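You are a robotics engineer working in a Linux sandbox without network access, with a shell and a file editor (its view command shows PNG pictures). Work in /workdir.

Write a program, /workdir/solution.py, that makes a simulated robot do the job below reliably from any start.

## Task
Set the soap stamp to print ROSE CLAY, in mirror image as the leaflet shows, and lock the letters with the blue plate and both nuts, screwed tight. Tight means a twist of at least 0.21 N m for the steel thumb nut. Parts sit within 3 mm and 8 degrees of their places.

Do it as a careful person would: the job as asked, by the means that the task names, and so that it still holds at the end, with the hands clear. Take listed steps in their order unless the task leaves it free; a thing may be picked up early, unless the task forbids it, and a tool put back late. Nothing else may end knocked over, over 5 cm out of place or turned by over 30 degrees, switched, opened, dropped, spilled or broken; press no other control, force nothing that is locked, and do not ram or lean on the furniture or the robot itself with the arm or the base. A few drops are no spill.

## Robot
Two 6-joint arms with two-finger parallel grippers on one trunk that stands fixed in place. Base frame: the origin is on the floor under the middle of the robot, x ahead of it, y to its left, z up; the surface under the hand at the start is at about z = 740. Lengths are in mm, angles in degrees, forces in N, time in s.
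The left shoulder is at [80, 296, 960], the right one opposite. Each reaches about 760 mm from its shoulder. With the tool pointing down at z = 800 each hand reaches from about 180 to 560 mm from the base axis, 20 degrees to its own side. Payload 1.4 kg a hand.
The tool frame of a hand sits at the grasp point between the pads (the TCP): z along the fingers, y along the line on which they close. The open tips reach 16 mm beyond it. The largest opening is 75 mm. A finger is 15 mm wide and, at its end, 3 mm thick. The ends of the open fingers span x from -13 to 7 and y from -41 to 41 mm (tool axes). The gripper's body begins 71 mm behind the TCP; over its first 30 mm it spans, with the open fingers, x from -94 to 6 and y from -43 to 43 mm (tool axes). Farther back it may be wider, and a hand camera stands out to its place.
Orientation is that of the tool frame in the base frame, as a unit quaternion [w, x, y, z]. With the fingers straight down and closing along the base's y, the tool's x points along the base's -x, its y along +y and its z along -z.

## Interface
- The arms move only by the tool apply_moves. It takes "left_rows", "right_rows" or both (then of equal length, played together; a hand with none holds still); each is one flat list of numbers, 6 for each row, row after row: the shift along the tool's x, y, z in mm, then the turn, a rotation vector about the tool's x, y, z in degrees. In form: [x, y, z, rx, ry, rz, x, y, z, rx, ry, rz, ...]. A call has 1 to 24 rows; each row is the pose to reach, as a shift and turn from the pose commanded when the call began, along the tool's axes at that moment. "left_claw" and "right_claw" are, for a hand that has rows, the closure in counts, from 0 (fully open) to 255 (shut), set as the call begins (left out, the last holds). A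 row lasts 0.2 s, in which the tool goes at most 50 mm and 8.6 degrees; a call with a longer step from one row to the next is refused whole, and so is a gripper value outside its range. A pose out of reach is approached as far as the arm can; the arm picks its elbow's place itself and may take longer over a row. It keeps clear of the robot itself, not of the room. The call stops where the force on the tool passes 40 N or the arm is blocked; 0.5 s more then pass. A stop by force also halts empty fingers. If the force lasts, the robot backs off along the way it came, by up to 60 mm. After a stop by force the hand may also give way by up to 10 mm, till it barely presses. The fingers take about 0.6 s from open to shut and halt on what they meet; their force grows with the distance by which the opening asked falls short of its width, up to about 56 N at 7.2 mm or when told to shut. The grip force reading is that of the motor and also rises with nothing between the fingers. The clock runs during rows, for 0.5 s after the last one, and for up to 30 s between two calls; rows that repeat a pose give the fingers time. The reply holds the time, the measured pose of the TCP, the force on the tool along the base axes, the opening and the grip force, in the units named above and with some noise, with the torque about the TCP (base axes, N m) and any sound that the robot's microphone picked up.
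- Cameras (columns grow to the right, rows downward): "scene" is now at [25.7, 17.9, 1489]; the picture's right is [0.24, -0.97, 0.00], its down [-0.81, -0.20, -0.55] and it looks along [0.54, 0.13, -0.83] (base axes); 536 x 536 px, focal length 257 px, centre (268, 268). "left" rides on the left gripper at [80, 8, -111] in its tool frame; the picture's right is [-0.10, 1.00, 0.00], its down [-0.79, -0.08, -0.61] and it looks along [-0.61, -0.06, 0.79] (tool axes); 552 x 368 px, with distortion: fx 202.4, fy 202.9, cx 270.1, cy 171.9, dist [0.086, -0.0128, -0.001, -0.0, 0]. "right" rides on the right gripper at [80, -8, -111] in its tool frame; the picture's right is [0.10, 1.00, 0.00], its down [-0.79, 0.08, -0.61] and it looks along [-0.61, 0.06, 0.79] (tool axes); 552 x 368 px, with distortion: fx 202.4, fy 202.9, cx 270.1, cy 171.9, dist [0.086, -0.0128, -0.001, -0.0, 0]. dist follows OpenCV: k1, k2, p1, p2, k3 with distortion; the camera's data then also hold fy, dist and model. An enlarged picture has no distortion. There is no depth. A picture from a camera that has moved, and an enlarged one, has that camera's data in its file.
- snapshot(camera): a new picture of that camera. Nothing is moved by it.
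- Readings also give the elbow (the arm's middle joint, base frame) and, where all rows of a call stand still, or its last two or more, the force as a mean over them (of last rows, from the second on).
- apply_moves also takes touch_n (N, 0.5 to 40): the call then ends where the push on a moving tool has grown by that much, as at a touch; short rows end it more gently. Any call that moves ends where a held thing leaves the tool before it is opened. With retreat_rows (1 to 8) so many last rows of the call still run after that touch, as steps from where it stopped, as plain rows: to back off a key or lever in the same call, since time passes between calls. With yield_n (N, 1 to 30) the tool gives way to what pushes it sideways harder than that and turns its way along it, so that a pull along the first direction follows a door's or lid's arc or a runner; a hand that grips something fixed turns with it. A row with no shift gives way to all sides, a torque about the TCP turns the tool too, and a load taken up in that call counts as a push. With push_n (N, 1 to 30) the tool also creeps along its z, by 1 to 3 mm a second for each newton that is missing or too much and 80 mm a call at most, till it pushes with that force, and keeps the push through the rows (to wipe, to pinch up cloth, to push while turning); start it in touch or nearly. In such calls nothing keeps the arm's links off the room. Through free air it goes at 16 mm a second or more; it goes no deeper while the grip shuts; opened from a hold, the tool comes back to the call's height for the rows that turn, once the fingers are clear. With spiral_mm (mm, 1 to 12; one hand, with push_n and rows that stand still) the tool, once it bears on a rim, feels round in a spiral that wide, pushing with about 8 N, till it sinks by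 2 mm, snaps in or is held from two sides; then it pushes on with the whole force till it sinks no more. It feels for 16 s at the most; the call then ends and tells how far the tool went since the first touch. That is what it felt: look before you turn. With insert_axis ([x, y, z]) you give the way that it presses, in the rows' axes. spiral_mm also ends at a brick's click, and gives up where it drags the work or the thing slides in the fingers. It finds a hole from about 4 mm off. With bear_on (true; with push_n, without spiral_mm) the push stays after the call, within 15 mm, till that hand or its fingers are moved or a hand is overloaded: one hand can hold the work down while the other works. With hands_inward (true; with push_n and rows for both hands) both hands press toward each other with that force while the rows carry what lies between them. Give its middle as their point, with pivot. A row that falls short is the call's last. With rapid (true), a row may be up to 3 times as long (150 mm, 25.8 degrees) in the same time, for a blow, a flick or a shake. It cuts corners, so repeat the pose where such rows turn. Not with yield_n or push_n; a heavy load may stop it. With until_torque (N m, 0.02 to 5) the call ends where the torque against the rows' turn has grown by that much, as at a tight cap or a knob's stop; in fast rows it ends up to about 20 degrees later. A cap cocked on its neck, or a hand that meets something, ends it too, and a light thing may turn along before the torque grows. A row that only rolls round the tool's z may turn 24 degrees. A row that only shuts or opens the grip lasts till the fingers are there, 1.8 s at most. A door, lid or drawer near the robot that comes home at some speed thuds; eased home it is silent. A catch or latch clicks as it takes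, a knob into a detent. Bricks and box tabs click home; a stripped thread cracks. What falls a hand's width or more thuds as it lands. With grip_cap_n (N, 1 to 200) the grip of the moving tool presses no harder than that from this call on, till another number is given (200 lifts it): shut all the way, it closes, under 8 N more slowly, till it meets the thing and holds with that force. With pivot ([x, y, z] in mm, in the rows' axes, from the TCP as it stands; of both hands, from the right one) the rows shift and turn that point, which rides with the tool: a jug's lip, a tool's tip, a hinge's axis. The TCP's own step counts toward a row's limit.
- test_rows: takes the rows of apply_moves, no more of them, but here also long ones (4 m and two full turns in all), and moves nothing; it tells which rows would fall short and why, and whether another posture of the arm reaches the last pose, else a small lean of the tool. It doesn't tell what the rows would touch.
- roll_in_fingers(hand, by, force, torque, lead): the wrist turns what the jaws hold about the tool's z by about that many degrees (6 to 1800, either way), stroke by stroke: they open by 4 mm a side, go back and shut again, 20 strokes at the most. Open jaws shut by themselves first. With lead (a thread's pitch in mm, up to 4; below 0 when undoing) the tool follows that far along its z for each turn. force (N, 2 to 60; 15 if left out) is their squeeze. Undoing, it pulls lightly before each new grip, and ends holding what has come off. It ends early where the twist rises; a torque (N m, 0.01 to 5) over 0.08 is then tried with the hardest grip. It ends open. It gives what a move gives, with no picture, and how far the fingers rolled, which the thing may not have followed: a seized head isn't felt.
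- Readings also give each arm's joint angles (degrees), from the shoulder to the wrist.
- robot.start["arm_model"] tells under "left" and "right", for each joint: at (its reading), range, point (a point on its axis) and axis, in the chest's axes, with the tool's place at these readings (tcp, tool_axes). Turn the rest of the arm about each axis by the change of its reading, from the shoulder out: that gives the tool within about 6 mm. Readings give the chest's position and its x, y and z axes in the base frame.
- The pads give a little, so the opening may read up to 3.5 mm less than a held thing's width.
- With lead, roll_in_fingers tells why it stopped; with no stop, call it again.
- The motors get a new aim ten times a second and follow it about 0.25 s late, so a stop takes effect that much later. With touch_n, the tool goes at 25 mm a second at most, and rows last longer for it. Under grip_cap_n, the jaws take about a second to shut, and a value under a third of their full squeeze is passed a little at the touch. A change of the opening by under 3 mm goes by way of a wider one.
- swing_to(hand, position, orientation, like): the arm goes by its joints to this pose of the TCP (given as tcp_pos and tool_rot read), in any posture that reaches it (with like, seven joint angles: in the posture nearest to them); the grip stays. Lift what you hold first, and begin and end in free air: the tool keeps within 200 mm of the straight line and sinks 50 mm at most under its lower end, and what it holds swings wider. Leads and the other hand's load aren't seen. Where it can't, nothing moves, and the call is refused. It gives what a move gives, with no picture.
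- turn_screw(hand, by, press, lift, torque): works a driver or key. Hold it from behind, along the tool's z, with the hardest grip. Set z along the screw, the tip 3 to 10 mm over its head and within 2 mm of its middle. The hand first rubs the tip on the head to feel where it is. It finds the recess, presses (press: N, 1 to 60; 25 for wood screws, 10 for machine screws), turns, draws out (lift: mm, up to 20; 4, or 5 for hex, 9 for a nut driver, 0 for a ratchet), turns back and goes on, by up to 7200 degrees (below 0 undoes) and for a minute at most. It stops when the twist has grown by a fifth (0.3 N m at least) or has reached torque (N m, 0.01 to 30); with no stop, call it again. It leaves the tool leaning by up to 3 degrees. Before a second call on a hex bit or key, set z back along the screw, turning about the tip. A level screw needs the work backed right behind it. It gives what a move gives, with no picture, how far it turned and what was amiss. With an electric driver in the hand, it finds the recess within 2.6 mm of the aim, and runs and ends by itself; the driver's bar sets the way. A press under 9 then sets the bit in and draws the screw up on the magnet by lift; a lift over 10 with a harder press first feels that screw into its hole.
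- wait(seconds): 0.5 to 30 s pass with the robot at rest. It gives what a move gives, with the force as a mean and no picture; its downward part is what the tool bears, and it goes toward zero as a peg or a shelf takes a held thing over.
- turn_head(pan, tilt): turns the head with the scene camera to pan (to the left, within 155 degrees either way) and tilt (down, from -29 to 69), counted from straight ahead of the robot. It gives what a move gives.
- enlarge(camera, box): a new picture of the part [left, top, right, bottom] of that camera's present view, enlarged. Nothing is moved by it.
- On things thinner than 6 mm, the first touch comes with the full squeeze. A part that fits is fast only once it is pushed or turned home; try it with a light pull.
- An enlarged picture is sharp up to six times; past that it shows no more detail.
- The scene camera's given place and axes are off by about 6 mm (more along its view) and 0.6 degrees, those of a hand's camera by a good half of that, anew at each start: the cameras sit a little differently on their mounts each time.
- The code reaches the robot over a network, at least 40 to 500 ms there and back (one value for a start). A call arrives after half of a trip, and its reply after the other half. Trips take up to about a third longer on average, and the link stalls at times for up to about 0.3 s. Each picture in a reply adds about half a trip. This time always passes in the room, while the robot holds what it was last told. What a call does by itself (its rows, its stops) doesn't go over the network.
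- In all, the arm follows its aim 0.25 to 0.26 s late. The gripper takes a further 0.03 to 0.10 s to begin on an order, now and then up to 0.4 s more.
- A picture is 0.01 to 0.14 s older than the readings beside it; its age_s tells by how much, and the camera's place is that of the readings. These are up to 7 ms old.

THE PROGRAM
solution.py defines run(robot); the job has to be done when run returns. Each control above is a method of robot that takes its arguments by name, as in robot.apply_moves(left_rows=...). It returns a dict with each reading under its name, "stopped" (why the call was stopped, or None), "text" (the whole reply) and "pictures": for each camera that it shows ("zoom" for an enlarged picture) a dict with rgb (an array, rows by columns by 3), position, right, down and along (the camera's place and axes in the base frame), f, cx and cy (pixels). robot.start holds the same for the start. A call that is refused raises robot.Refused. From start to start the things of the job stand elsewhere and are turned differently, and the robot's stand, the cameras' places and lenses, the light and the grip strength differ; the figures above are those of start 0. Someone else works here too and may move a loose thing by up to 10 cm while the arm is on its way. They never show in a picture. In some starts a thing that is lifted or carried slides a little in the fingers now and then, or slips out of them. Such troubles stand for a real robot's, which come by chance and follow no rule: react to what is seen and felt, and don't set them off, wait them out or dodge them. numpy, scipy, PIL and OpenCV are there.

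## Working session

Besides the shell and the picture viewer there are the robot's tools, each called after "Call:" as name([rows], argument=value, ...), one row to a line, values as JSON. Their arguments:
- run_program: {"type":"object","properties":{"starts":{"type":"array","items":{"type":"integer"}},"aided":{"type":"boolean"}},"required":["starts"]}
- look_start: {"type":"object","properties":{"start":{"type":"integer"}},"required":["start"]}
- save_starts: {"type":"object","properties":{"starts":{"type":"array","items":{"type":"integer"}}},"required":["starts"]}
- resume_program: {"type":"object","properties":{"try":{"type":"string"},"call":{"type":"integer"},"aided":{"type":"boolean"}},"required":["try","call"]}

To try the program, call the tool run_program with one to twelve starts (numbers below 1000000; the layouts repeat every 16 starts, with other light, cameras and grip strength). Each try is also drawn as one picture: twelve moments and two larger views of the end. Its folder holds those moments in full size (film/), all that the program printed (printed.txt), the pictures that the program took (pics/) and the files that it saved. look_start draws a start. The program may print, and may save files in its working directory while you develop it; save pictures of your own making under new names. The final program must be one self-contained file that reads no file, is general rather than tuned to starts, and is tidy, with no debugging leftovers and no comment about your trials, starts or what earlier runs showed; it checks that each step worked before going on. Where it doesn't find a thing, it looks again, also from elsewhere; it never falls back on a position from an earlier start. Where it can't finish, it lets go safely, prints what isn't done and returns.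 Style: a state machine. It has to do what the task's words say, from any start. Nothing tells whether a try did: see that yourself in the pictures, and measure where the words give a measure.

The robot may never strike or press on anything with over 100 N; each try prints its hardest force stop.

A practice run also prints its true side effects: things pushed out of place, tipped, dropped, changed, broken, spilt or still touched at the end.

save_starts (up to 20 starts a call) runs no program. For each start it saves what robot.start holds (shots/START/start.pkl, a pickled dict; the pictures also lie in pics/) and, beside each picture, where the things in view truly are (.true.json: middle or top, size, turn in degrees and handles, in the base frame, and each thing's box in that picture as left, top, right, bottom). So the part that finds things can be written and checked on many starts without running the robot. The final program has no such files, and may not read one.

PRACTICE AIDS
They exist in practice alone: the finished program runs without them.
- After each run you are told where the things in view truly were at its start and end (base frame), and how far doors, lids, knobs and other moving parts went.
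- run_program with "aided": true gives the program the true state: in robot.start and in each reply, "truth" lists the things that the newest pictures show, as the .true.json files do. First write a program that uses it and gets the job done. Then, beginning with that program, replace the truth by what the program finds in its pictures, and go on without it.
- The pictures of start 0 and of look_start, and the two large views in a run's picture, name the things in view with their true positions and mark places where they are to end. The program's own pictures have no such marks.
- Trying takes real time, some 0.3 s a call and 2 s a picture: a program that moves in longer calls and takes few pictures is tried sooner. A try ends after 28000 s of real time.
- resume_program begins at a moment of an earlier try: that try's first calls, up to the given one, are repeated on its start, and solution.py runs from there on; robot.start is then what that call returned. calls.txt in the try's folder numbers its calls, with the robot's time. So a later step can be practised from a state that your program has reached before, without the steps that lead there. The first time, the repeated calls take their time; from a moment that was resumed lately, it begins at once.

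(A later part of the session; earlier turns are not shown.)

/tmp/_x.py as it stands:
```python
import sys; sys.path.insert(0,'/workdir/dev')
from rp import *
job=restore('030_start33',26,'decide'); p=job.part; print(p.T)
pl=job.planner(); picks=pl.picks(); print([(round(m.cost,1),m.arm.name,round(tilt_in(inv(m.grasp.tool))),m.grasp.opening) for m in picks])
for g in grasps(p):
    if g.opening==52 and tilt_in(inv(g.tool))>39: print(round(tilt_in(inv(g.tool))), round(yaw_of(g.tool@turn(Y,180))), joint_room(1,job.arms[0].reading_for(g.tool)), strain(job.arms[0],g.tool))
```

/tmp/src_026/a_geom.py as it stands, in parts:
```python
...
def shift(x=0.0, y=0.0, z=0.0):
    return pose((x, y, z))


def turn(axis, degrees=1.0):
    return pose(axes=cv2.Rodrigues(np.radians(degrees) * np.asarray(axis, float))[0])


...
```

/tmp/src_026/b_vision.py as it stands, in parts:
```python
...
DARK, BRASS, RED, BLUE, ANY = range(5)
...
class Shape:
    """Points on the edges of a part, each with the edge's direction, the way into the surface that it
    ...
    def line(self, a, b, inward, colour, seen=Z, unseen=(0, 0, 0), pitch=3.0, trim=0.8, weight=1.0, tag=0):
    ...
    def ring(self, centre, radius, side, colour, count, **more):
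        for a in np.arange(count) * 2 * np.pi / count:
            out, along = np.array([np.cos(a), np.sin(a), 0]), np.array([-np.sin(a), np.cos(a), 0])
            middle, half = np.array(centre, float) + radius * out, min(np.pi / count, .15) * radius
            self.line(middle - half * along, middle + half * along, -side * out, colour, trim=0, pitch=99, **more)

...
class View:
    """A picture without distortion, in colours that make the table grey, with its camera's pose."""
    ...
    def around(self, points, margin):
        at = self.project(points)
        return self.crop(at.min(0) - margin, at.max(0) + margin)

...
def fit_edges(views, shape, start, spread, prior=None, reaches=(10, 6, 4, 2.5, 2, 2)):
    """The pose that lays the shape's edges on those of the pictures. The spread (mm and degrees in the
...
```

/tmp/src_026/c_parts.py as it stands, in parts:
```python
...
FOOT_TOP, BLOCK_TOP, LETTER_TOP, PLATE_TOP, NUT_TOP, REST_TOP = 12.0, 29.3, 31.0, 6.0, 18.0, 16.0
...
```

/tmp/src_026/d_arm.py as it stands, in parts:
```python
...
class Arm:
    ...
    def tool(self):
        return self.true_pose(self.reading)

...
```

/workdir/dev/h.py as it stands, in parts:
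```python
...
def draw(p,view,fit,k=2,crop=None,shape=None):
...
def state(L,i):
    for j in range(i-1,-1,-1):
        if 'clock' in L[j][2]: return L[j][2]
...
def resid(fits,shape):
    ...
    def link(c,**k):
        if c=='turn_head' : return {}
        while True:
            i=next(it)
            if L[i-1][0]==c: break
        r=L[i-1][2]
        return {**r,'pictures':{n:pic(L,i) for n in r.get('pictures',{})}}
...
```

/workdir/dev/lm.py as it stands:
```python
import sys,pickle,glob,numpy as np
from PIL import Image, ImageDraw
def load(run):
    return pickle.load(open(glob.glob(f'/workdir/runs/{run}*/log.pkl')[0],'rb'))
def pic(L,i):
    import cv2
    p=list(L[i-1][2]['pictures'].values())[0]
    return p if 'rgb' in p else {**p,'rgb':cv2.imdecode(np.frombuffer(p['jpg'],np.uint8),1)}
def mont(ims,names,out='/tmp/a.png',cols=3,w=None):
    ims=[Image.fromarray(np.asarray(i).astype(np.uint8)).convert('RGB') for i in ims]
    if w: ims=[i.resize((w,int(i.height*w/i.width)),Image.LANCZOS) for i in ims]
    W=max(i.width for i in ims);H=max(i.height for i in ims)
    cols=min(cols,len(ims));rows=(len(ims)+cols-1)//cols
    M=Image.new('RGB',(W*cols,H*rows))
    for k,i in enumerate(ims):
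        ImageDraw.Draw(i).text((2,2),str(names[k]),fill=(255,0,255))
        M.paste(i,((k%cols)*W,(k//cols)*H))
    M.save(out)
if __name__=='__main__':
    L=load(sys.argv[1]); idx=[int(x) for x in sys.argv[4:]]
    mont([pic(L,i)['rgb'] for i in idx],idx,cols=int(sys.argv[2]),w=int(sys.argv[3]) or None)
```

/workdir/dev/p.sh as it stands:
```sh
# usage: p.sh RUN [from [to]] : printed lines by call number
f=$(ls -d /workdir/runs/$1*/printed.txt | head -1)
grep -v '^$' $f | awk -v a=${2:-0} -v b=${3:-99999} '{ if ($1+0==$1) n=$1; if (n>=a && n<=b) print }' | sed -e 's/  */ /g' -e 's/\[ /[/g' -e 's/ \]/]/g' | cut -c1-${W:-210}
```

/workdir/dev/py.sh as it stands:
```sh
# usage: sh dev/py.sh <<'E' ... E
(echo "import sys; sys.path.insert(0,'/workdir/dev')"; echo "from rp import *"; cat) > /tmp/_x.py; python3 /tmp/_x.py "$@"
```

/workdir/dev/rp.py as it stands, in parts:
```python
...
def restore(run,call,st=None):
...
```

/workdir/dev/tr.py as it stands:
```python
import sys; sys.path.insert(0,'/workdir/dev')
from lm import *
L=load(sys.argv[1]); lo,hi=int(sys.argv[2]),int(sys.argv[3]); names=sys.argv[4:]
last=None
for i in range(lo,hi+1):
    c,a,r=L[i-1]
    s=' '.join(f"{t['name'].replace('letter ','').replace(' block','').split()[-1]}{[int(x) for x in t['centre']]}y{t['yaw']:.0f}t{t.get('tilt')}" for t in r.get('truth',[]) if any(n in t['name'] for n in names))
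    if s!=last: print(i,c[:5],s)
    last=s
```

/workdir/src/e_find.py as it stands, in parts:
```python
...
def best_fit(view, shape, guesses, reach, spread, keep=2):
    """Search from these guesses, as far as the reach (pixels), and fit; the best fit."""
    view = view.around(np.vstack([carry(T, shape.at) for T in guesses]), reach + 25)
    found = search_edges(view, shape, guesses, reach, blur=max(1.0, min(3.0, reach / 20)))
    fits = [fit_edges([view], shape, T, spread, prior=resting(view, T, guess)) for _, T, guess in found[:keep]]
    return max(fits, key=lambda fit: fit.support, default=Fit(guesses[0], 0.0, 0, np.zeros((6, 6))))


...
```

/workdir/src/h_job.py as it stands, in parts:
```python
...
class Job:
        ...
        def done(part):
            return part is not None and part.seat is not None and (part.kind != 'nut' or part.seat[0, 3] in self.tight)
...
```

```bash
cd /workdir && cat > dev/sum.sh <<'E'
# usage: sum.sh RUN from to : moves and troubles
sh /workdir/dev/p.sh $1 $2 $3 | awk '/MOVE/{printf "%s:%s/%s/t%.0f%s ", $1,$3=="nut"?"nut"$4:$3, substr($3=="nut"?$5:$4,1,1), $3=="nut"?$8:$7, ($0 ~ /None/)?"":">T"; next} /SUNK/{gsub(/[][]/,""); printf "(%.0f,%.0f,%.0f) ",$3,$4,$5; next} /STATE drag/{printf "%s:DRAG ",$1; next} /NUDGE/{printf "%s:NUDGE ",$1; next} /STATE survey/{printf "%s:Sv ",$1; next} /STATE tighten/{printf "%s:TIGHTEN ",$1; next} /on purpose/{printf "[DROP] "; next} /^[A-Za-z]/{s=substr($0,1,75); if (s==last) printf "[=] "; else printf "[!! %s] ", s; last=s; next}'; echo
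E
for s in 45 47 58; do echo "== $s"; sh dev/sum.sh 031_start$s | cut -c1-2200; done
```

```text
== 45
2:Sv 20:R/l/t20>T [DROP] 35:Sv 46:R/l/t10 (0,-3,1) 63:O/l/t56>T 67:O/l/t56>T 81:O/l/t20 (-1,1,1) 94:S/l/t20 [DROP] 101:Sv 112:S/r/t-140>T 120:S/l/t-50>T 134:Sv 145:S/r/t20 (-1,-0,-0) 159:E/l/t30 164:E/l/t30 (0,-2,2) 181:C/l/t10 [DROP] 189:Sv 200:C/l/t-49>T 210:Sv 221:C/l/t20 (-0,-1,-1) 234:L/l/t10 (0,-2,-1) 249:A/l/t20 (1,-1,1) 264:Y/l/t56>T 268:Y/l/t56>T [!! pick: the hand does not get down to Y] 275:Sv [!! survey: stopped in row 15 (left hand): the arm was blocked; the commanded p] 278:Sv 289:Y/l/t56>T [DROP] 301:Sv 312:Y/l/t115>T 323:Sv 334:Y/r/t-47>T 347:Sv 358:Y/l/t20 (0,0,-1) 371:Sv 382:plate/l/t48>T [DROP] 394:Sv [!! nudge: no way found to move plate] 405:Sv [=] 415:Sv [=] 425:Sv [=] 435:Sv [=] 445:Sv [!! not seen: plate] 455:Sv [!! nudge: no way found to move plate] 467:Sv [!! not seen: plate] 479:Sv [!! nudge: no way found to move plate] 491:Sv [=] 503:Sv [=] 513:Sv [=] 523:Sv [=] 533:Sv [=] 543:Sv [=] 553:Sv [=] 563:Sv [!! not seen: plate] 573:Sv [=] 585:Sv [!! nudge: no way found to move plate] 597:Sv [=] 607:Sv [=] 617:Sv [=] 627:Sv [!! not seen: plate] 637:Sv [!! nudge: no way found to move plate] 649:Sv [!! not seen: plate] 661:Sv [!! nudge: no way found to move plate] 673:Sv [=] 685:Sv [=] 695:Sv [=] [!! not done: plate, nut 1, nut 2] 
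== 47
2:Sv 20:DRAG 22:DRAG 30:Sv 41:DRAG 52:Sv 63:R/l/t56>T [DROP] 71:Sv 82:R/l/t20>T 94:R/l/t20 (1,1,-1) 107:O/l/t20 (-1,0,-0) 121:S/l/t48>T [DROP] 130:Sv 141:S/l/t-48>T 152:Sv 163:S/l/t20 (1,0,-0) 176:E/l/t20 (1,-0,-1) 189:C/l/t48>T [DROP] 197:Sv 208:C/l/t-51>T 222:Sv 233:C/l/t10 (2,0,-0) 246:L/l/t20 (0,0,-1) 260:A/l/t20 (1,-0,-0) 273:Y/l/t10 [DROP] 281:Sv 292:Y/l/t10 (1,0,-0) 306:Sv 317:plate/r/t30 [DROP] 328:Sv 339:plate/r/t20 (-5,4,17) 359:plate/r/t20 (-8,5,17) 374:plate/r/t16>T 381:plate/l/t0 (1,2,-1) 403:nut1/l/t10 [DROP] 410:Sv 421:nut1/l/t10 (2,1,6) 437:TIGHTEN [!! nudge: no way found to move nut 2] 467:Sv [=] 478:Sv [=] 488:Sv [=] 498:Sv [=] 508:Sv [=] 518:Sv [=] 528:Sv [!! not seen: nut 2] 538:Sv [=] 557:nut2/r/t-61>T [!! pick: nut 2 is not where it was] 565:Sv [!! nudge: no way found to move nut 2] 576:Sv [=] 586:Sv [=] 596:Sv [!! not seen: nut 2] 606:Sv [=] 625:nut2/r/t119>T [!! pick: nut 2 is not where it was] 632:Sv [!! nudge: no way found to move nut 2] 643:Sv [!! not seen: nut 2] 653:Sv [=] 672:nut2/r/t-60>T [!! pick: nut 2 is not where it was] 680:Sv [!! nudge: no way found to move nut 2] 691:Sv [=] 701:Sv [=] 711:Sv [=] 721:Sv [=] 731:Sv [=] 741:Sv [=] 751:Sv [!! not seen: nut 2] 761:Sv [!! nudge: no way found to move nut 2] 773:Sv [=] 785:Sv [=] [!! not done: nut 2] 
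== 58
2:Sv 20:DRAG 24:DRAG 33:Sv 44:R/l/t20 [DROP] 53:Sv 64:R/l/t-50>T 72:R/l/t-36>T 76:R/l/t-44>T 80:R/l/t-49>T 91:Sv 102:R/l/t20 (2,1,-2) 115:O/l/t20 (-2,-0,-2) 136:S/l/t56>T [DROP] 143:Sv 154:S/l/t20 (1,1,-2) 168:E/l/t10 (2,1,-2) 183:C/l/t20 [DROP] 190:Sv 201:C/l/t-44>T 205:C/l/t-50>T 215:Sv 226:C/l/t20 (1,1,-2) 241:L/l/t20 (0,1,-3) 255:A/l/t20 (1,1,-3) 270:Y/l/t20 [DROP] 280:Sv [!! not seen: Y] 291:Sv [=] 330:Sv [=] 341:Sv [=] 376:Sv [=] 387:Sv [=] [!! not done: Y, plate, nut 1, nut 2] 
```

```bash
cd /workdir && for s in 48 49 50 51 52; do echo "== $s"; sh dev/sum.sh 031_start$s | sed 's/.* \([0-9]*:plate\/[^[]*\[DROP\)/\1/' | cut -c1-1500; sh dev/sum.sh 031_start$s | sed 's/[0-9]*:plate\/.*//' | grep -o '[0-9]*:[^ ]* \[!![^]]*\]' ; done; sh dev/py.sh <<'E'
c=lambda v,p,r=190:np.clip(v.around([p],r).rgb*130,0,255)
ims=[c(ov(load('031_start45'),405),(388,55,753),230),c(ov(load('031_start47'),478),(390,133,770)),c(ov(load('031_start58'),291),(450,150,770))]
mont(ims,[45,47,58],cols=3,w=560)
E
```

```text
== 48
466:plate/l/t0 (-0,-1,-1) 491:nut1/l/t10 [DROP] 500:Sv [!! not seen: nut 2] 511:Sv [=] 535:nut1/l/t10 (1,1,5) 550:TIGHTEN [!! nudge: no way found to move nut 2] 583:Sv [!! not seen: nut 2] 594:Sv [=] 610:nut2/r/t-62>T [!! pick: nut 2 is not where it was] 618:Sv [!! not seen: nut 2] 629:Sv [=] [!! nudge: no way found to move nut 2] 652:Sv [!! not seen: nut 2] 663:Sv [=] [!! nudge: no way found to move nut 2] 686:Sv [!! not seen: nut 2] 697:Sv [=] 719:nut2/l/t86>T 728:nut2/l/t88>T 736:nut2/l/t89>T 748:nut2/l/t89>T 752:nut2/l/t92>T 756:nut2/l/t89>T 762:nut2/l/t88>T 771:nut2/l/t90>T 775:nut2/l/t90>T 784:nut2/l/t90>T 795:nut2/l/t93>T 799:nut2/l/t-71>T [!! decide: no way found to move nut 2] 813:Sv [!! not seen: nut 2] 824:Sv [=] [!! decide: no way found to move nut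 2] 847:Sv [!! not seen: nut 2] 858:Sv [=] [!! nudge: no way found to move nut 2] 881:Sv [!! not seen: nut 2] 892:Sv [=] [!! nudge: no way found to move nut 2] 915:Sv [!! not seen: nut 2] 926:Sv [=] [!! nudge: no way found to move nut 2] 950:Sv [!! not seen: nut 2] 961:Sv [=] [!! nudge: no way found to move nut 2] 984:Sv [!! not seen: nut 2] 995:Sv [=] [!! nudge: no way found to move nut 2] 1018:Sv [!! not seen: nut 2] 1029:Sv [=] [!! nudge: no way found to move nut 2] 1055:Sv [!! not seen: nut 2] 1066:Sv [=] [!! decide: no way found to move nut 2] 1081:Sv [!! not seen: nut 2] 1093:Sv [=] [!! nudge: no way found to move nut 2] 1116:Sv [!! not seen: nut 2] 1127:Sv [=] [!! nudge: no way found to move nut 2] 1150:Sv [!! not
80:R/l/t-39>T [!! pick: the hand does not get down to R]
== 49
548:plate/l/t0 (1,-0,-0) 570:nut1/l/t40>T [DROP] 578:Sv 589:nut1/l/t30 (1,-0,5) 605:TIGHTEN 634:nut2/r/t40>T [DROP] 643:Sv 654:nut2/r/t20>T 666:nut2/l/t10 (1,1,5) 682:TIGHTEN 712:TIGHTEN 
31:Sv [!! not seen: R]
89:R/l/t-47>T [!! pick: stopped in row 1 (left hand): the force on the tool passed its limit ]
175:S/r/t40>T [!! pick: the jaws have missed S]
314:L/l/t20 [!! pick: stopped in row 9 (left hand): the held thing left the tool; the comma]
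344:A/l/t20 [!! set_letter: stopped in row 10 (left hand): the held thing left the tool; th]
426:Y/l/t120>T [!! pick: the jaws have missed Y]
444:Y/l/t20 [!! pick: the jaws have missed Y]
== 50
398:plate/l/t0 (1,0,-1) 420:nut1/r/t10>T [DROP] 428:Sv 439:nut1/r/t10>T 450:nut1/l/t10 (-0,-2,5) 466:TIGHTEN 509:nut2/r/t40>T [DROP] 521:Sv 532:nut2/l/t10 (-1,-2,5) 547:TIGHTEN 576:TIGHTEN 
299:Y/l/t-50>T [!! pick: stopped in row 1 (left hand): the force on the tool passed its limit ]
== 51
308:plate/l/t2 (-1,2,2) 329:nut1/l/t10 [DROP] 336:Sv 347:nut1/l/t48>T 359:nut1/l/t10 (1,-2,5) 374:TIGHTEN 406:NUDGE [!! nudge: nut 2 is not where it was] 414:Sv 425:NUDGE [=] 435:Sv 446:NUDGE [=] 453:Sv 464:NUDGE [=] 471:Sv 482:NUDGE [=] 492:Sv 503:NUDGE 512:nut2/r/t87>T [!! pick: nut 2 is not where it was] 528:Sv 539:NUDGE [!! nudge: nut 2 is not where it was] 546:Sv 557:NUDGE [=] 567:Sv 578:NUDGE [=] 585:Sv 596:NUDGE [=] 603:Sv 614:NUDGE [=] 621:Sv 632:NUDGE [=] 639:Sv 650:NUDGE [=] 657:Sv 668:NUDGE [=] 681:Sv 692:NUDGE [=] 699:Sv [!! nudge: no way found to move nut 2] 710:Sv [=] 720:Sv [=] 730:Sv [=] 740:Sv [=] 750:Sv [=] 760:Sv [=] 770:Sv [=] 780:Sv [=] [!! not done: nut 2] 
== 52
469:plate/r/t20 (-4,1,1) 491:nut1/l/t10 [DROP] 500:Sv 511:nut1/r/t137>T 513:nut1/r/t138>T 517:nut1/r/t-47>T 523:nut1/r/t-40>T 535:Sv 546:nut1/l/t91>T 562:Sv 573:nut1/l/t90>T 586:nut1/l/t92>T 592:nut1/l/t79>T [!! pick: nut 1 is not where it was] 599:Sv 610:nut1/l/t90>T 616:nut1/l/t92>T 625:nut1/l/t82>T [=] 632:Sv 643:nut1/l/t-70>T 656:nut1/l/t-73>T [=] 663:Sv 674:nut1/l/t-70>T 686:nut1/l/t-72>T [!! pick: stopped in row 4 (left hand): the force on the tool passed its limit ] 705:Sv [!! decide: no way found to move nut 1] 716:Sv [=] 726:Sv [=] 736:Sv [=] 746:Sv [=] 756:Sv [=] 766:Sv [=] 776:Sv [=] 786:Sv [=] 796:Sv [=]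 806:Sv [=] 816:Sv 826:nut2/l/t94>T 835:nut2/l/t81>T [!! pick: nut 2 is not where it was] 842:Sv [!! decide: no way found to move nut 1] 853:Sv [=] 863:Sv [=] 873:Sv [=] 883:Sv [=] 893:Sv [=] [!! not done: nut 1, nut 2] 
69:nut2/l/t89>T [!! pick: nut 2 is not where it was]
```

View /tmp/a.png

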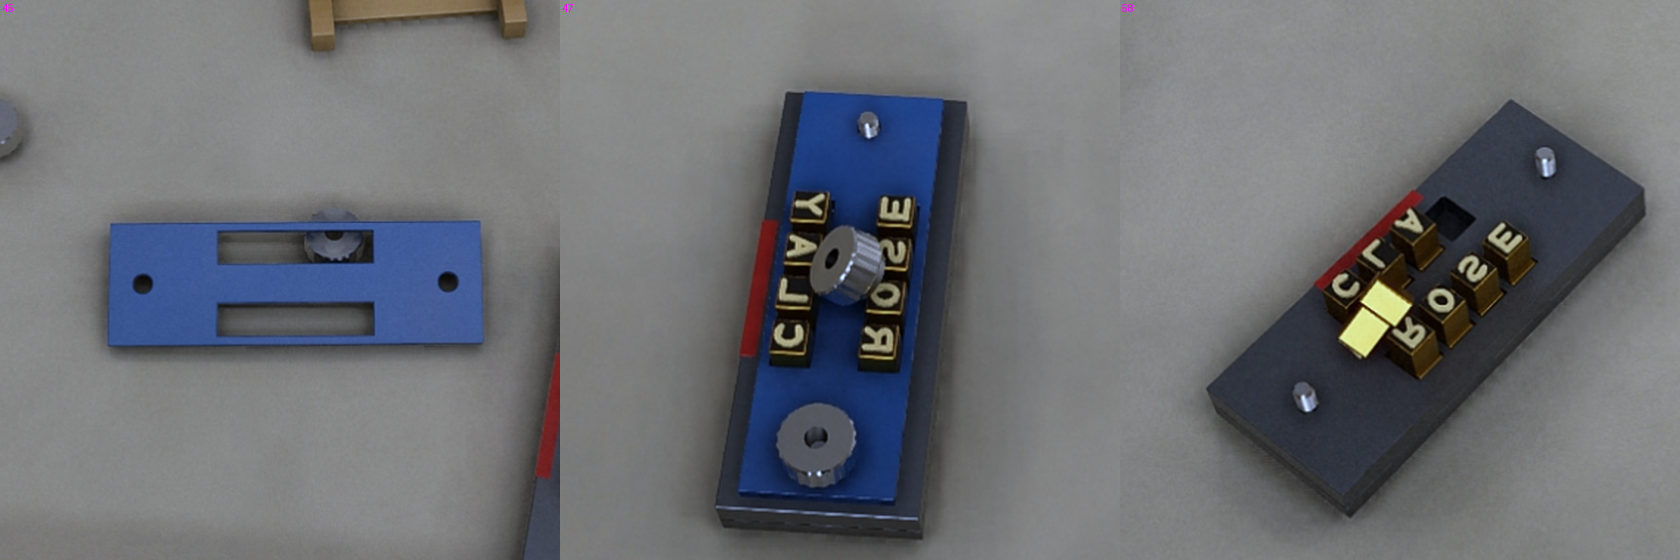

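```bash
cd /workdir && sh dev/p.sh 031_start52 0 90 | grep 'SURVEY\|stray\|MOVE\|sight nut\|^[a-z]' | sed 's/SURVEY.*\(nut 1.*\)/SURVEY \1/' | cut -c1-150; sh dev/p.sh 031_start52 499 600 | grep 'SURVEY\|stray\|MOVE\|sight nut\|^[a-z]' | sed 's/SURVEY.*\(nut 1.*\)/SURVEY \1/' | cut -c1-150;  python3 dev/tr.py 031_start52 1 900 'nut' | cut -c1-150| tr '\n' ';' | cut -c1-1500; sh dev/py.sh <<'E'
L=load('031_start52')
c=lambda v,p,r=190:np.clip(v.around([p],r).rgb*130,0,255)
ims=[c(ov(L,69),(444,100,753),230),c(ov(L,511),(400,130,770),300),c(ov(L,716),(350,130,770),300)]
mont(ims,[69,511,716],cols=3,w=560)
E
```

```text
20 SURVEY holder(622,51,740,172) plate(499,-157,756,60) rest(499,-157,740,60) C(533,379,740,-15) K(483,348,740,-86) R(362,296,740,13) T(613,347,740,-8
20 MOVE A left 0.6 tilt 20.0 [290.77 -2. 740. 0. 0. 60.]
37 MOVE nut 2 left 0.45 tilt 10.0 [373.85 -24. 740. 0. 0. 0.]
39 sight nut 2 15 0.89 60 [1.05 -3.04 -1.9 -0.71 0.52 0.]
deliver: dropped on purpose
57 stray nut [423.79 61.95 749.] [0.7] [0.7]
57 stray nut [615.07 103.27 749.] [0.29] [0.29]
57 stray nut [454.4 -238.62 749.] [0.18] [0.18]
57 stray nut [194.62 -426.33 749.] [0.4] [0.4]
57 SURVEY K(483,348,740,-86) T(613,347,740,-87) holder(622,51,740,172) rest(498,-157,740,60) plate(498,-157,756,60) C(533,378,740,-15) R(362,296,740,1
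57 MOVE nut 2 left 0.84 tilt 87.2 [373.85 -24. 740. 0. 0. 0.]
59 stray nut [424.42 60.68 749.] [0.37] [0.37]
59 sight nut 2 15 0.38 72 [8.09 1.65 1.4 0.17 3.71 -0.]
60 stray nut [425.72 61.91 749.] [0.43] [0.43]
60 stray nut [523.2 23.72 749.] [0.39] [0.39]
60 sight nut 2 40 0.57 72 [9.57 1.87 1.89 1.84 3.33 0.01]
62 stray nut [424.13 60.54 749.] [0.47] [0.47]
62 sight nut 2 15 0.38 72 [9.8 1.72 1.18 1.92 -0.15 -0.]
63 stray nut [425.68 61.82 749.] [0.42] [0.42]
63 stray nut [522.66 23.88 749.] [0.46] [0.46]
63 sight nut 2 40 0.53 72 [10.41 2.13 1.65 3.79 -0.5 0.]
63 MOVE nut 2 left 0.84 tilt 86.7 [373.85 -24. 740. 0. 0. 0.]
65 stray nut [424.12 59.66 749.] [0.36] [0.36]
65 sight nut 2 15 0.38 72 [4.72 -0.6 4.96 0.61 -2.71 -0.]
66 stray nut [425.7 60.76 749.] [0.49] [0.49]
66 sight nut 2 40 0.58 72 [25.15 -1.44 14.97 0.52 2.57 -0.01]
68 stray nut [424.29 59.51 749.] [0.36] [0.36]
68 sight nut 2 15 0.41 72 [4.59 -0.53 5. 0.89 -2.76 -0.]
69 stray nut [425.63 60.69 749.] [0.47] [0.47]
69 sight nut 2 40 0.54 72 [26.31 -1.77 15.2 0.46 1.91 0.]
69 MOVE nut 2 left 0.83 tilt 88.6 [373.85 -24. 740. 0. 0. 0.]
71 stray nut [422.8 59.18 749.] [0.37] [0.37]
71 sight nut 2 15 0.34 72 [1.74 1.88 2.32 0.26 -1.08 0.]
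72 stray nut [423.22 59.6 749.] [0.43] [0.43]
72 stray nut [405.32 0.51 749.] [0.12] [0.12]
72 sight nut 2 40 0.48 72 [-5.46 0.18 -3.21 -0.77 -0.24 0.]
74 stray nut [422.84 59.16 749.] [0.37] [0.37]
74 sight nut 2 15 0.35 72 [4.04 1.35 3.25 0.16 -0.96 -0.]
75 stray nut [423.25 59.59 749.] [0.38] [0.38]
75 stray nut [405.34 0.81 749.] [0.13] [0.13]
75 sight nut 2 40 0.46 72 [2.33 -2.56 2.71 0.47 -0.89 0.]
pick: nut 2 is not where it was
87 stray nut [423.76 61.95 749.] [0.66] [0.66]
87 stray nut [615.88 103.15 749.] [0.29] [0.29]
87 stray nut [535.97 -177.98 749.] [0.08] [0.08]
87 stray nut [454.71 -238.86 749.] [0.16] [0.16]
87 stray nut [194.81 -426.5 749.] [0.38] [0.38]
87 SURVEY K(483,348,740,-87) T(613,347,740,-87) holder(622,51,740,172) rest(498,-157,740,60) plate(498,-157,756,60) C(533,378,740,-15) R(362,296,740,1
87 MOVE nut 2 left 1.0 tilt -70.5 [290.77 240. 740. 0. 0. -60.]
89 stray nut [426.01 62.04 749.] [0.31] [0.31]
89 sight nut 2 15 0.45 71 [11.2 -2.54 -8.27 1.35 2.43 -0.]
90 stray nut [426.48 63.21 749.] [0.48] [0.48]
90 stray nut [532.98 26.85 749.] [0.62] [0.62]
90 sight nut 2 40 0.48 71 [10.34 -2.14 -6.5 -0.1 0.52 0.]
deliver: dropped on purpose
511 stray nut [288.27 260.24 749.] [0.57] [0.57]
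511 stray nut [693.56 -66. 749.] [0.72] [0.72]
511 stray nut [404.18 145.75 749.] [0.21] [0.21]
511 stray nut [528.13 -106.9 749.] [0.3] [0.3]
511 stray nut [335.08 107.34 749.] [0.14] [0.14]
511 stray nut [495.7 127.98 749.] [0.2] [0.2]
511 stray nut [378.59 57.18 749.] [0.4] [0.4]
511 stray nut [195.29 -428.53 749.] [0.36] [0.36]
511 SURVEY K(484,349,740,-89) T(615,348,740,-88) holder(436,91,740,169) rest(492,-160,740,61) plate*(436,91,763,169) R*(405,79,751,169) O*(424,76,751,
511 MOVE nut 1 right 3.52 tilt 136.86 [385.62 -46. 753.9 0. 90. 0.]
513 stray nut [736.82 -13.02 749.] [0.26] [0.26]
513 stray nut [680.38 -80.6 749.] [0.51] [0.51]
513 sight nut 1 15 0.51 64 [-0.27 3.25 0.9 38.7 1.19 -0.35]
513 MOVE nut 1 right 3.32 tilt 138.27 [385.62 -46. 753.9 0. 90. 0.]
515 stray nut [674.97 -66.26 749.] [0.41] [0.41]
515 stray nut [696.28 -68.47 749.] [0.52] [0.52]
515 stray nut [718.26 -58.66 749.] [0.4] [0.4]
515 sight nut 1 15 0.52 63 [-1.58 6.22 17.23 153.58 1.1 6.42]
517 stray nut [675.06 -66.3 749.] [0.4] [0.4]
517 stray nut [696.19 -68.64 749.] [0.5] [0.5]
517 stray nut [718.37 -59.16 749.] [0.32] [0.32]
517 sight nut 1 15 0.5 63 [-1.81 6.17 17.06 153.29 1.21 6.88]
517 MOVE nut 1 right 2.83 tilt -47.19 [311.54 -2. 740. 0. 0. -60.]
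519 stray nut [742.76 8.53 749.] [0.24] [0.24]
519 stray nut [678.02 -75.26 749.] [0.32] [0.32]
519 stray nut [752.08 -59.13 749.] [0.3] [0.3]
519 stray nut [695.07 -63.96 749.] [0.54] [0.54]
519 sight nut 1 15 0.54 62 [0.45 0.32 11.6 -178.46 0.29 -10.28]
521 stray nut [741.47 6.67 749.] [0.23] [0.23]
521 stray nut [677.62 -75.52 749.] [0.35] [0.35]
521 stray nut [750.63 -58.29 749.] [0.27] [0.27]
521 stray nut [694.5 -64.43 749.] [0.52] [0.52]
521 sight nut 1 15 0.52 62 [2.76 0.78 -6.06 1.55 -6.89 -0.45]
523 stray nut [741.59 7.33 749.] [0.3] [0.3]
523 stray nut [677.69 -75.53 749.] [0.35] [0.35]
523 stray nut [751.33 -59.64 749.] [0.39] [0.39]
523 stray nut [694.55 -64.34 749.] [0.51] [0.51]
523 sight nut 1 15 0.51 62 [2.78 0.61 -6.27 1.08 -6.71 -0.24]
523 MOVE nut 1 right 2.86 tilt -40.05 [311.54 -2. 740. 0. 0. -60.]
525 stray nut [741.14 4.5 749.] [0.29] [0.29]
525 stray nut [677.87 -74.36 749.] [0.32] [0.32]
525 stray nut [749.63 -57.61 749.] [0.27] [0.27]
525 stray nut [694.1 -63.51 749.] [0.51] [0.51]
525 sight nut 1 15 0.54 70 [-0.61 -0.85 2.06 -0.22 -0.62 0.]
546 stray nut [288.3 260.32 749.] [0.56] [0.56]
546 stray nut [310.81 7.6 749.] [0.52] [0.52]
546 stray nut [403.9 145.92 749.] [0.21] [0.21]
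546 stray nut [528.13 -106.89 749.] [0.56] [0.56]
546 stray nut [335.06 107.62 749.] [0.15] [0.15]
546 stray nut [495.42 128.07 749.] [0.23] [0.23]
546 stray nut [378.51 57.27 749.] [0.45] [0.45]
546 stray nut [194.98 -427.43 749.] [0.41] [0.41]
546 SURVEY K(484,349,740,-89) T(615,348,740,-88) holder(436,91,740,169) rest(492,-160,740,61) plate*(436,91,763,169) R*(405,79,751,169) O*(424,76,751,
546 MOVE nut 1 left 0.96 tilt 91.33 [311.54 240. 740. 0. 0. 60.]
548 stray nut [286.83 263.17 749.] [0.33] [0.33]
548 sight nut 1 15 0.41 72 [7.99 0.51 -1.95 1.85 -0.31 0.]
549 stray nut [287.14 264.48 749.] [0.48] [0.48]
549 sight nut 1 40 0.55 72 [7.52 0.35 -2.78 1.29 0.64 0.]
551 stray nut [286.67 263.09 749.] [0.38] [0.38]
551 sight nut 1 15 0.43 71 [6.82 0.65 -2.61 2.08 2.49 0.]
552 stray nut [287.3 264.59 749.] [0.53] [0.53]
552 sight nut 1 40 0.53 72 [6.99 0.64 -2.98 1.78 0.75 -0.]
573 stray nut [322.92 271.4 749.] [0.58] [0.58]
573 stray nut [310.81 7.63 749.] [0.57] [0.57]
573 stray nut [403.45 146.03 749.] [0.21] [0.21]
573 stray nut [528.04 -106.82 749.] [0.54] [0.54]
573 stray nut [335.07 107.55 749.] [0.15] [0.15]
573 stray nut [494.9 128.12 749.] [0.19] [0.19]
573 stray nut [379.28 57.11 749.] [0.47] [0.47]
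573 stray nut [195.4 -426.64 749.] [0.38] [0.38]
573 SURVEY K(484,349,740,-89) T(615,348,740,-87) holder(436,91,740,169) rest(492,-160,740,61) plate*(436,91,763,169) R*(405,79,751,169) O*(424,76,751,
573 MOVE nut 1 left 0.82 tilt 90.34 [332.31 240. 740. 0. 0. 60.]
575 stray nut [321.22 273.28 749.] [0.34] [0.34]
575 stray nut [325.86 274.83 749.] [0.39] [0.39]
575 sight nut 1 15 0.38 71 [6.78 2.54 0.93 0.95 0.15 0.]
576 stray nut [321.59 274.14 749.] [0.46] [0.46]
576 sight nut 1 40 0.56 72 [25.1 3.87 13.34 1.31 -0.29 0.]
578 stray nut [321.01 273.33 749.] [0.41] [0.41]
578 stray nut [325.61 274.93 749.] [0.37] [0.37]
578 sight nut 1 15 0.41 71 [8.03 2.74 1.3 1.61 -0.32 -0.]
579 stray nut [320.92 274.09 749.] [0.44] [0.44]
579 sight nut 1 40 0.52 72 [26.98 4.04 14.18 1.01 -1.22 0.01]
581 stray nut [321.03 273.39 749.] [0.4] [0.4]
581 stray nut [325.6 275. 749.] [0.36] [0.36]
581 sight nut 1 15 0.41 71 [7.57 2.78 1.12 1.47 -0.24 0.]
582 stray nut [321.32 274.27 749.] [0.49] [0.49]
582 sight nut 1 40 0.53 72 [35.47 2.05 18.43 -2.29 1.43 -0.]
584 stray nut [320.97 273.44 749.] [0.34] [0.34]
584 stray nut [325.57 275.02 749.] [0.31] [0.31]
584 sight nut 1 15 0.4 72 [7.73 2.38 1.04 -0.69 0.29 0.]
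585 stray nut [321.26 274.28 749.] [0.46] [0.46]
585 sight nut 1 40 0.54 72 [7.57 2.5 0.89 0.08 1.67 0.]
586 MOVE nut 1 left 0.82 tilt 92.01 [332.31 240. 740. 0. 0. 60.]
588 stray nut [320.74 274.49 749.] [0.34] [0.34]
588 stray nut [325.86 275.86 749.] [0.33] [0.33]
588 sight nut 1 15 0.41 72 [-1.85 0.72 -0.02 -0.24 -1.85 0.]
589 stray nut [321.44 275.25 749.] [0.41] [0.41]
589 sight nut 1 40 0.57 72 [27.15 0.06 19.27 -1.4 2.2 -0.]
591 stray nut [320.86 274.38 749.] [0.35] [0.35]
591 stray nut [325.88 275.88 749.] [0.35] [0.35]
591 sight nut 1 15 0.4 72 [3.04 -0.29 3.35 -2.83 2.1 0.01]
592 stray nut [321.43 275.22 749.] [0.44] [0.44]
592 sight nut 1 40 0.59 72 [27.34 -0.35 19.32 -2.78 2.42 0.]
592 MOVE nut 1 left 1.72 tilt 79.43 [373.85 218. 740. 0. 0. -60.]
594 stray nut [318.33 275.28 749.] [0.39] [0.39]
594 stray nut [321.36 273.72 749.] [0.39] [0.39]
594 sight nut 1 15 0.27 73 [12.17 8.13 -2.75 -0.84 -0.65 0.]
595 stray nut [320.05 275.27 749.] [0.41] [0.41]
595 sight nut 1 40 0.4 73 [37.15 6.74 3.91 -1.26 -1.02 0.]
597 stray nut [318.22 275.15 749.] [0.3] [0.3]
597 stray nut [321.36 273.62 749.] [0.28] [0.28]
597 sight nut 1 15 0.25 72 [14.07 8.06 -2.2 -1.49 -0.21 0.]
598 stray nut [320.03 275.17 749.] [0.42] [0.42]
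598 sight nut 1 40 0.42 72 [34.26 6.42 3.49 -1.91 0.61 -0.]
pick: nut 1 is not where it was
1 snaps nut[468, 17, 749]y-13t0 nut[444, 167, 749]y138t0;43 apply nut[465, 20, 836]y-14t0 nut[444, 167, 749]y138t0;44 apply nut[463, 22, 831]y-14t1 nut[444, 167, 749]y138t0;45 apply nut[415, 58, 749]y121t180 nut[444, 167, 749]y138t0;110 apply nut[413, 60, 843]y121t179 nut[444, 167, 749]y138t0;111 apply nut[281, 241, 806]y141t127 nut[444, 167, 749]y138t0;113 apply nut[283, 246, 771]y141t127 nut[444, 167, 749]y138t0;114 apply nut[283, 246, 762]y141t127 nut[444, 167, 749]y138t0;115 apply nut[283, 246, 757]y141t127 nut[444, 167, 749]y138t0;118 apply nut[276, 257, 749]y144t180 nut[444, 167, 749]y138t0;250 apply nut[276, 257, 749]y144t180 nut[441, 166, 749]y142t0;497 apply nut[276, 257, 749]y144t180 nut[440, 167, 835]y142t1;498 apply nut[276, 257, 749]y144t180 nut[432, 122, 836]y142t1;499 apply nut[276, 257, 749]y144t180 nut[607, 77, 755]y116t90;500 apply nut[276, 257, 749]y144t180 nut[673, -61, 755]y-64t90;501 apply nut[276, 257, 749]y144t180 nut[677, -70, 755]y-64t90;528 apply nut[276, 257, 749]y144t180 nut[672, -72, 830]y-65t92;529 apply nut[276, 257, 749]y144t180 nut[303, -9, 799]y139t168;531 apply nut[276, 257, 749]y144t180 nut[301, -4, 760]y138t168;532 apply nut[276, 257, 749]y144t180 nut[301, -2, 758]y138t169;533 apply nut[276, 257, 749]y144t180 nut[302, -1, 757]y138t171;534 apply nut[276, 257, 749]y144t180 nut[301, -1, 757]y138t171;535 apply nut[276, 257, 749]y144t180 nut[300, 2, 749]y137t180;555 apply nut[271, 258, 841]y144t179 nut[300, 2, 749]y137t180;556 apply nut[307, 2
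```

View /tmp/a.png

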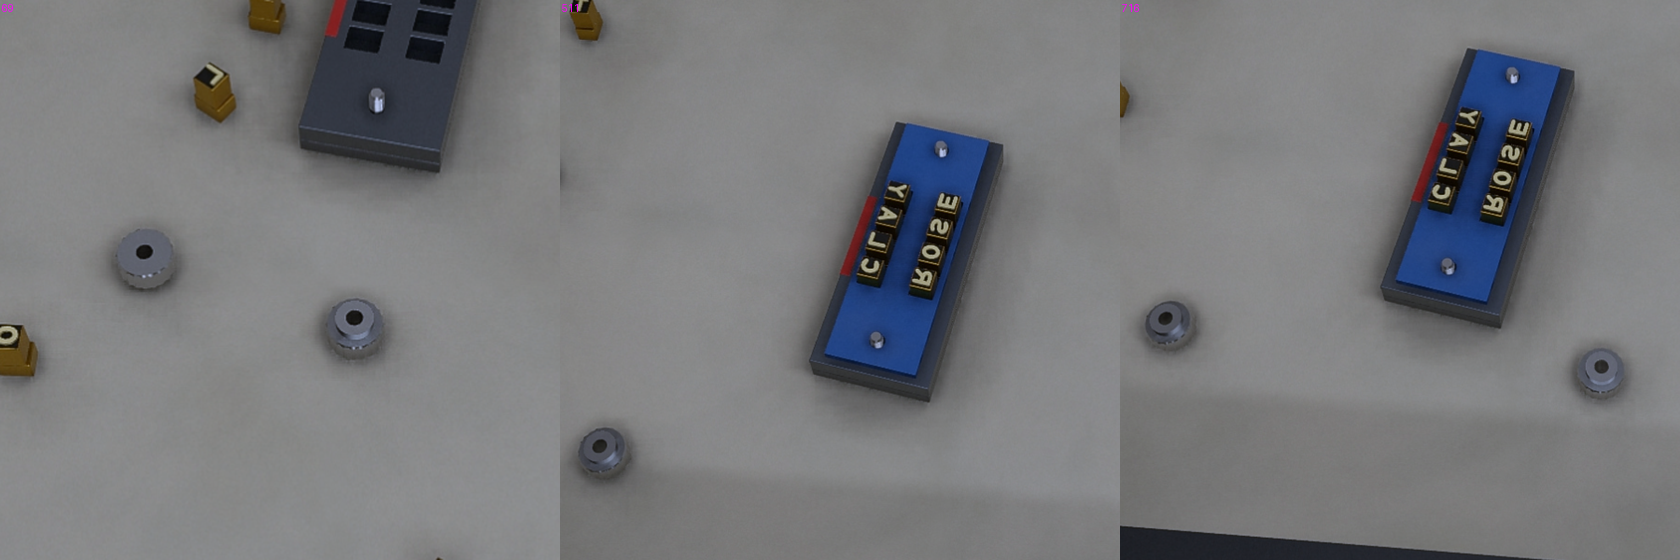

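```bash
cd /workdir && sh dev/py.sh <<'E' 2>&1 | tail -20
def shp(r,h):
    s = Shape()
    for radius, low, high in ((13.7, h, NUT_TOP), (r, 0, h)):
        for a in range(0, 360, 12):
            out = turn(Z, a)[:3, 0]
            for z, face in ((high, Z), (low, -Z))[radius < 13:]:
                before, after = (turn(Z, a + d * face[2])[:3, 0] for d in (-6, 6))
                s.line(radius * before + z * Z, radius * after + z * Z, -face, ANY, seen=out, unseen=face, trim=0,tag=int(radius)*100+int(z))
            before, after = (turn(Z, a + d)[:3, 0] for d in (-6, 6))
            s.line(radius * out + low * Z, radius * out + high * Z, -out, ANY, seen=before + 0.03 * out, unseen=after, pitch=2,tag=int(radius))
    s.ring((0,0,NUT_TOP),13.7,1,ANY,30,seen=Z,tag=1); s.ring((0,0,h),13.7,1,ANY,30,seen=-Z,tag=2); s.ring((0,0,0),r,1,ANY,24,seen=-Z,tag=3)
    s.ring((0,0,NUT_TOP),4.41,-1,ANY,12,seen=Z,tag=4); s.ring((0,0,0),4.41,-1,ANY,12,seen=-Z,tag=5)
    return s.done()
job=restore('031_start52',57,'pick'); L=job.link.L; arm=job.arms[0]
ims=[]
for call in (59,71):
    job.link.readings=state(L,call); view=View(pic(L,call),arm.tool@arm.mount,arm.white)
    for r,h in ((9,6),(9,5),(10,6)):
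        S=shp(r,h); f=best_fit(view,S,[shift(424,60,758)@turn(Y,180)],60,[5,5,5,3,3,.01]); f=fit_edges([view],S,f.T,[3,3,3,3,3,.01])
        print(call,r,h,round(f.support,2),f.T[:3,3],resid([f],S))
        if (r,h)==(9,6): ims.append(draw(pic(L,call),view,f,crop=40))
mont(ims,[0,1],cols=2,w=450)
E
```

```text
restored 57 pick
59 9 6 0.58 [424.67  59.54 760.12] {2: (0.01, 0.19, 29), 3: (-0.28, 0.18, 22), 5: (-0.17, 0.14, 12), 9: (-0.02, 0.14, 2), 13: (-0.01, 0.19, 5), 1318: (-0.03, 0.45, 10)}
59 9 5 0.55 [425.24  56.86 755.16] {2: (0.01, 0.04, 30), 5: (0.01, 0.06, 12), 9: (-0.38, 0.0, 1), 13: (0.13, 0.16, 5), 1318: (-1.19, 0.61, 8)}
59 10 6 0.55 [425.27  56.78 755.95] {2: (-0.0, 0.02, 30), 3: (0.0, 0.27, 17), 5: (-0.06, 0.35, 12), 10: (0.22, 0.0, 1), 13: (0.0, 0.25, 5)}
71 9 6 0.52 [424.29  58.05 759.68] {2: (0.05, 0.14, 24), 3: (-0.07, 0.1, 13), 5: (-0.0, 0.19, 11), 9: (-0.03, 0.0, 2), 13: (-0.02, 0.13, 5), 1318: (-0.65, 1.01, 11)}
71 9 5 0.56 [424.36  55.92 755.51] {2: (-0.0, 0.02, 30), 5: (0.01, 0.07, 12), 13: (0.04, 0.17, 6), 1318: (-1.14, 0.08, 2)}
71 10 6 0.58 [424.4   55.9  756.43] {2: (-0.0, 0.02, 30), 3: (0.07, 0.12, 13), 5: (-0.12, 0.18, 11), 13: (0.04, 0.12, 5)}
```

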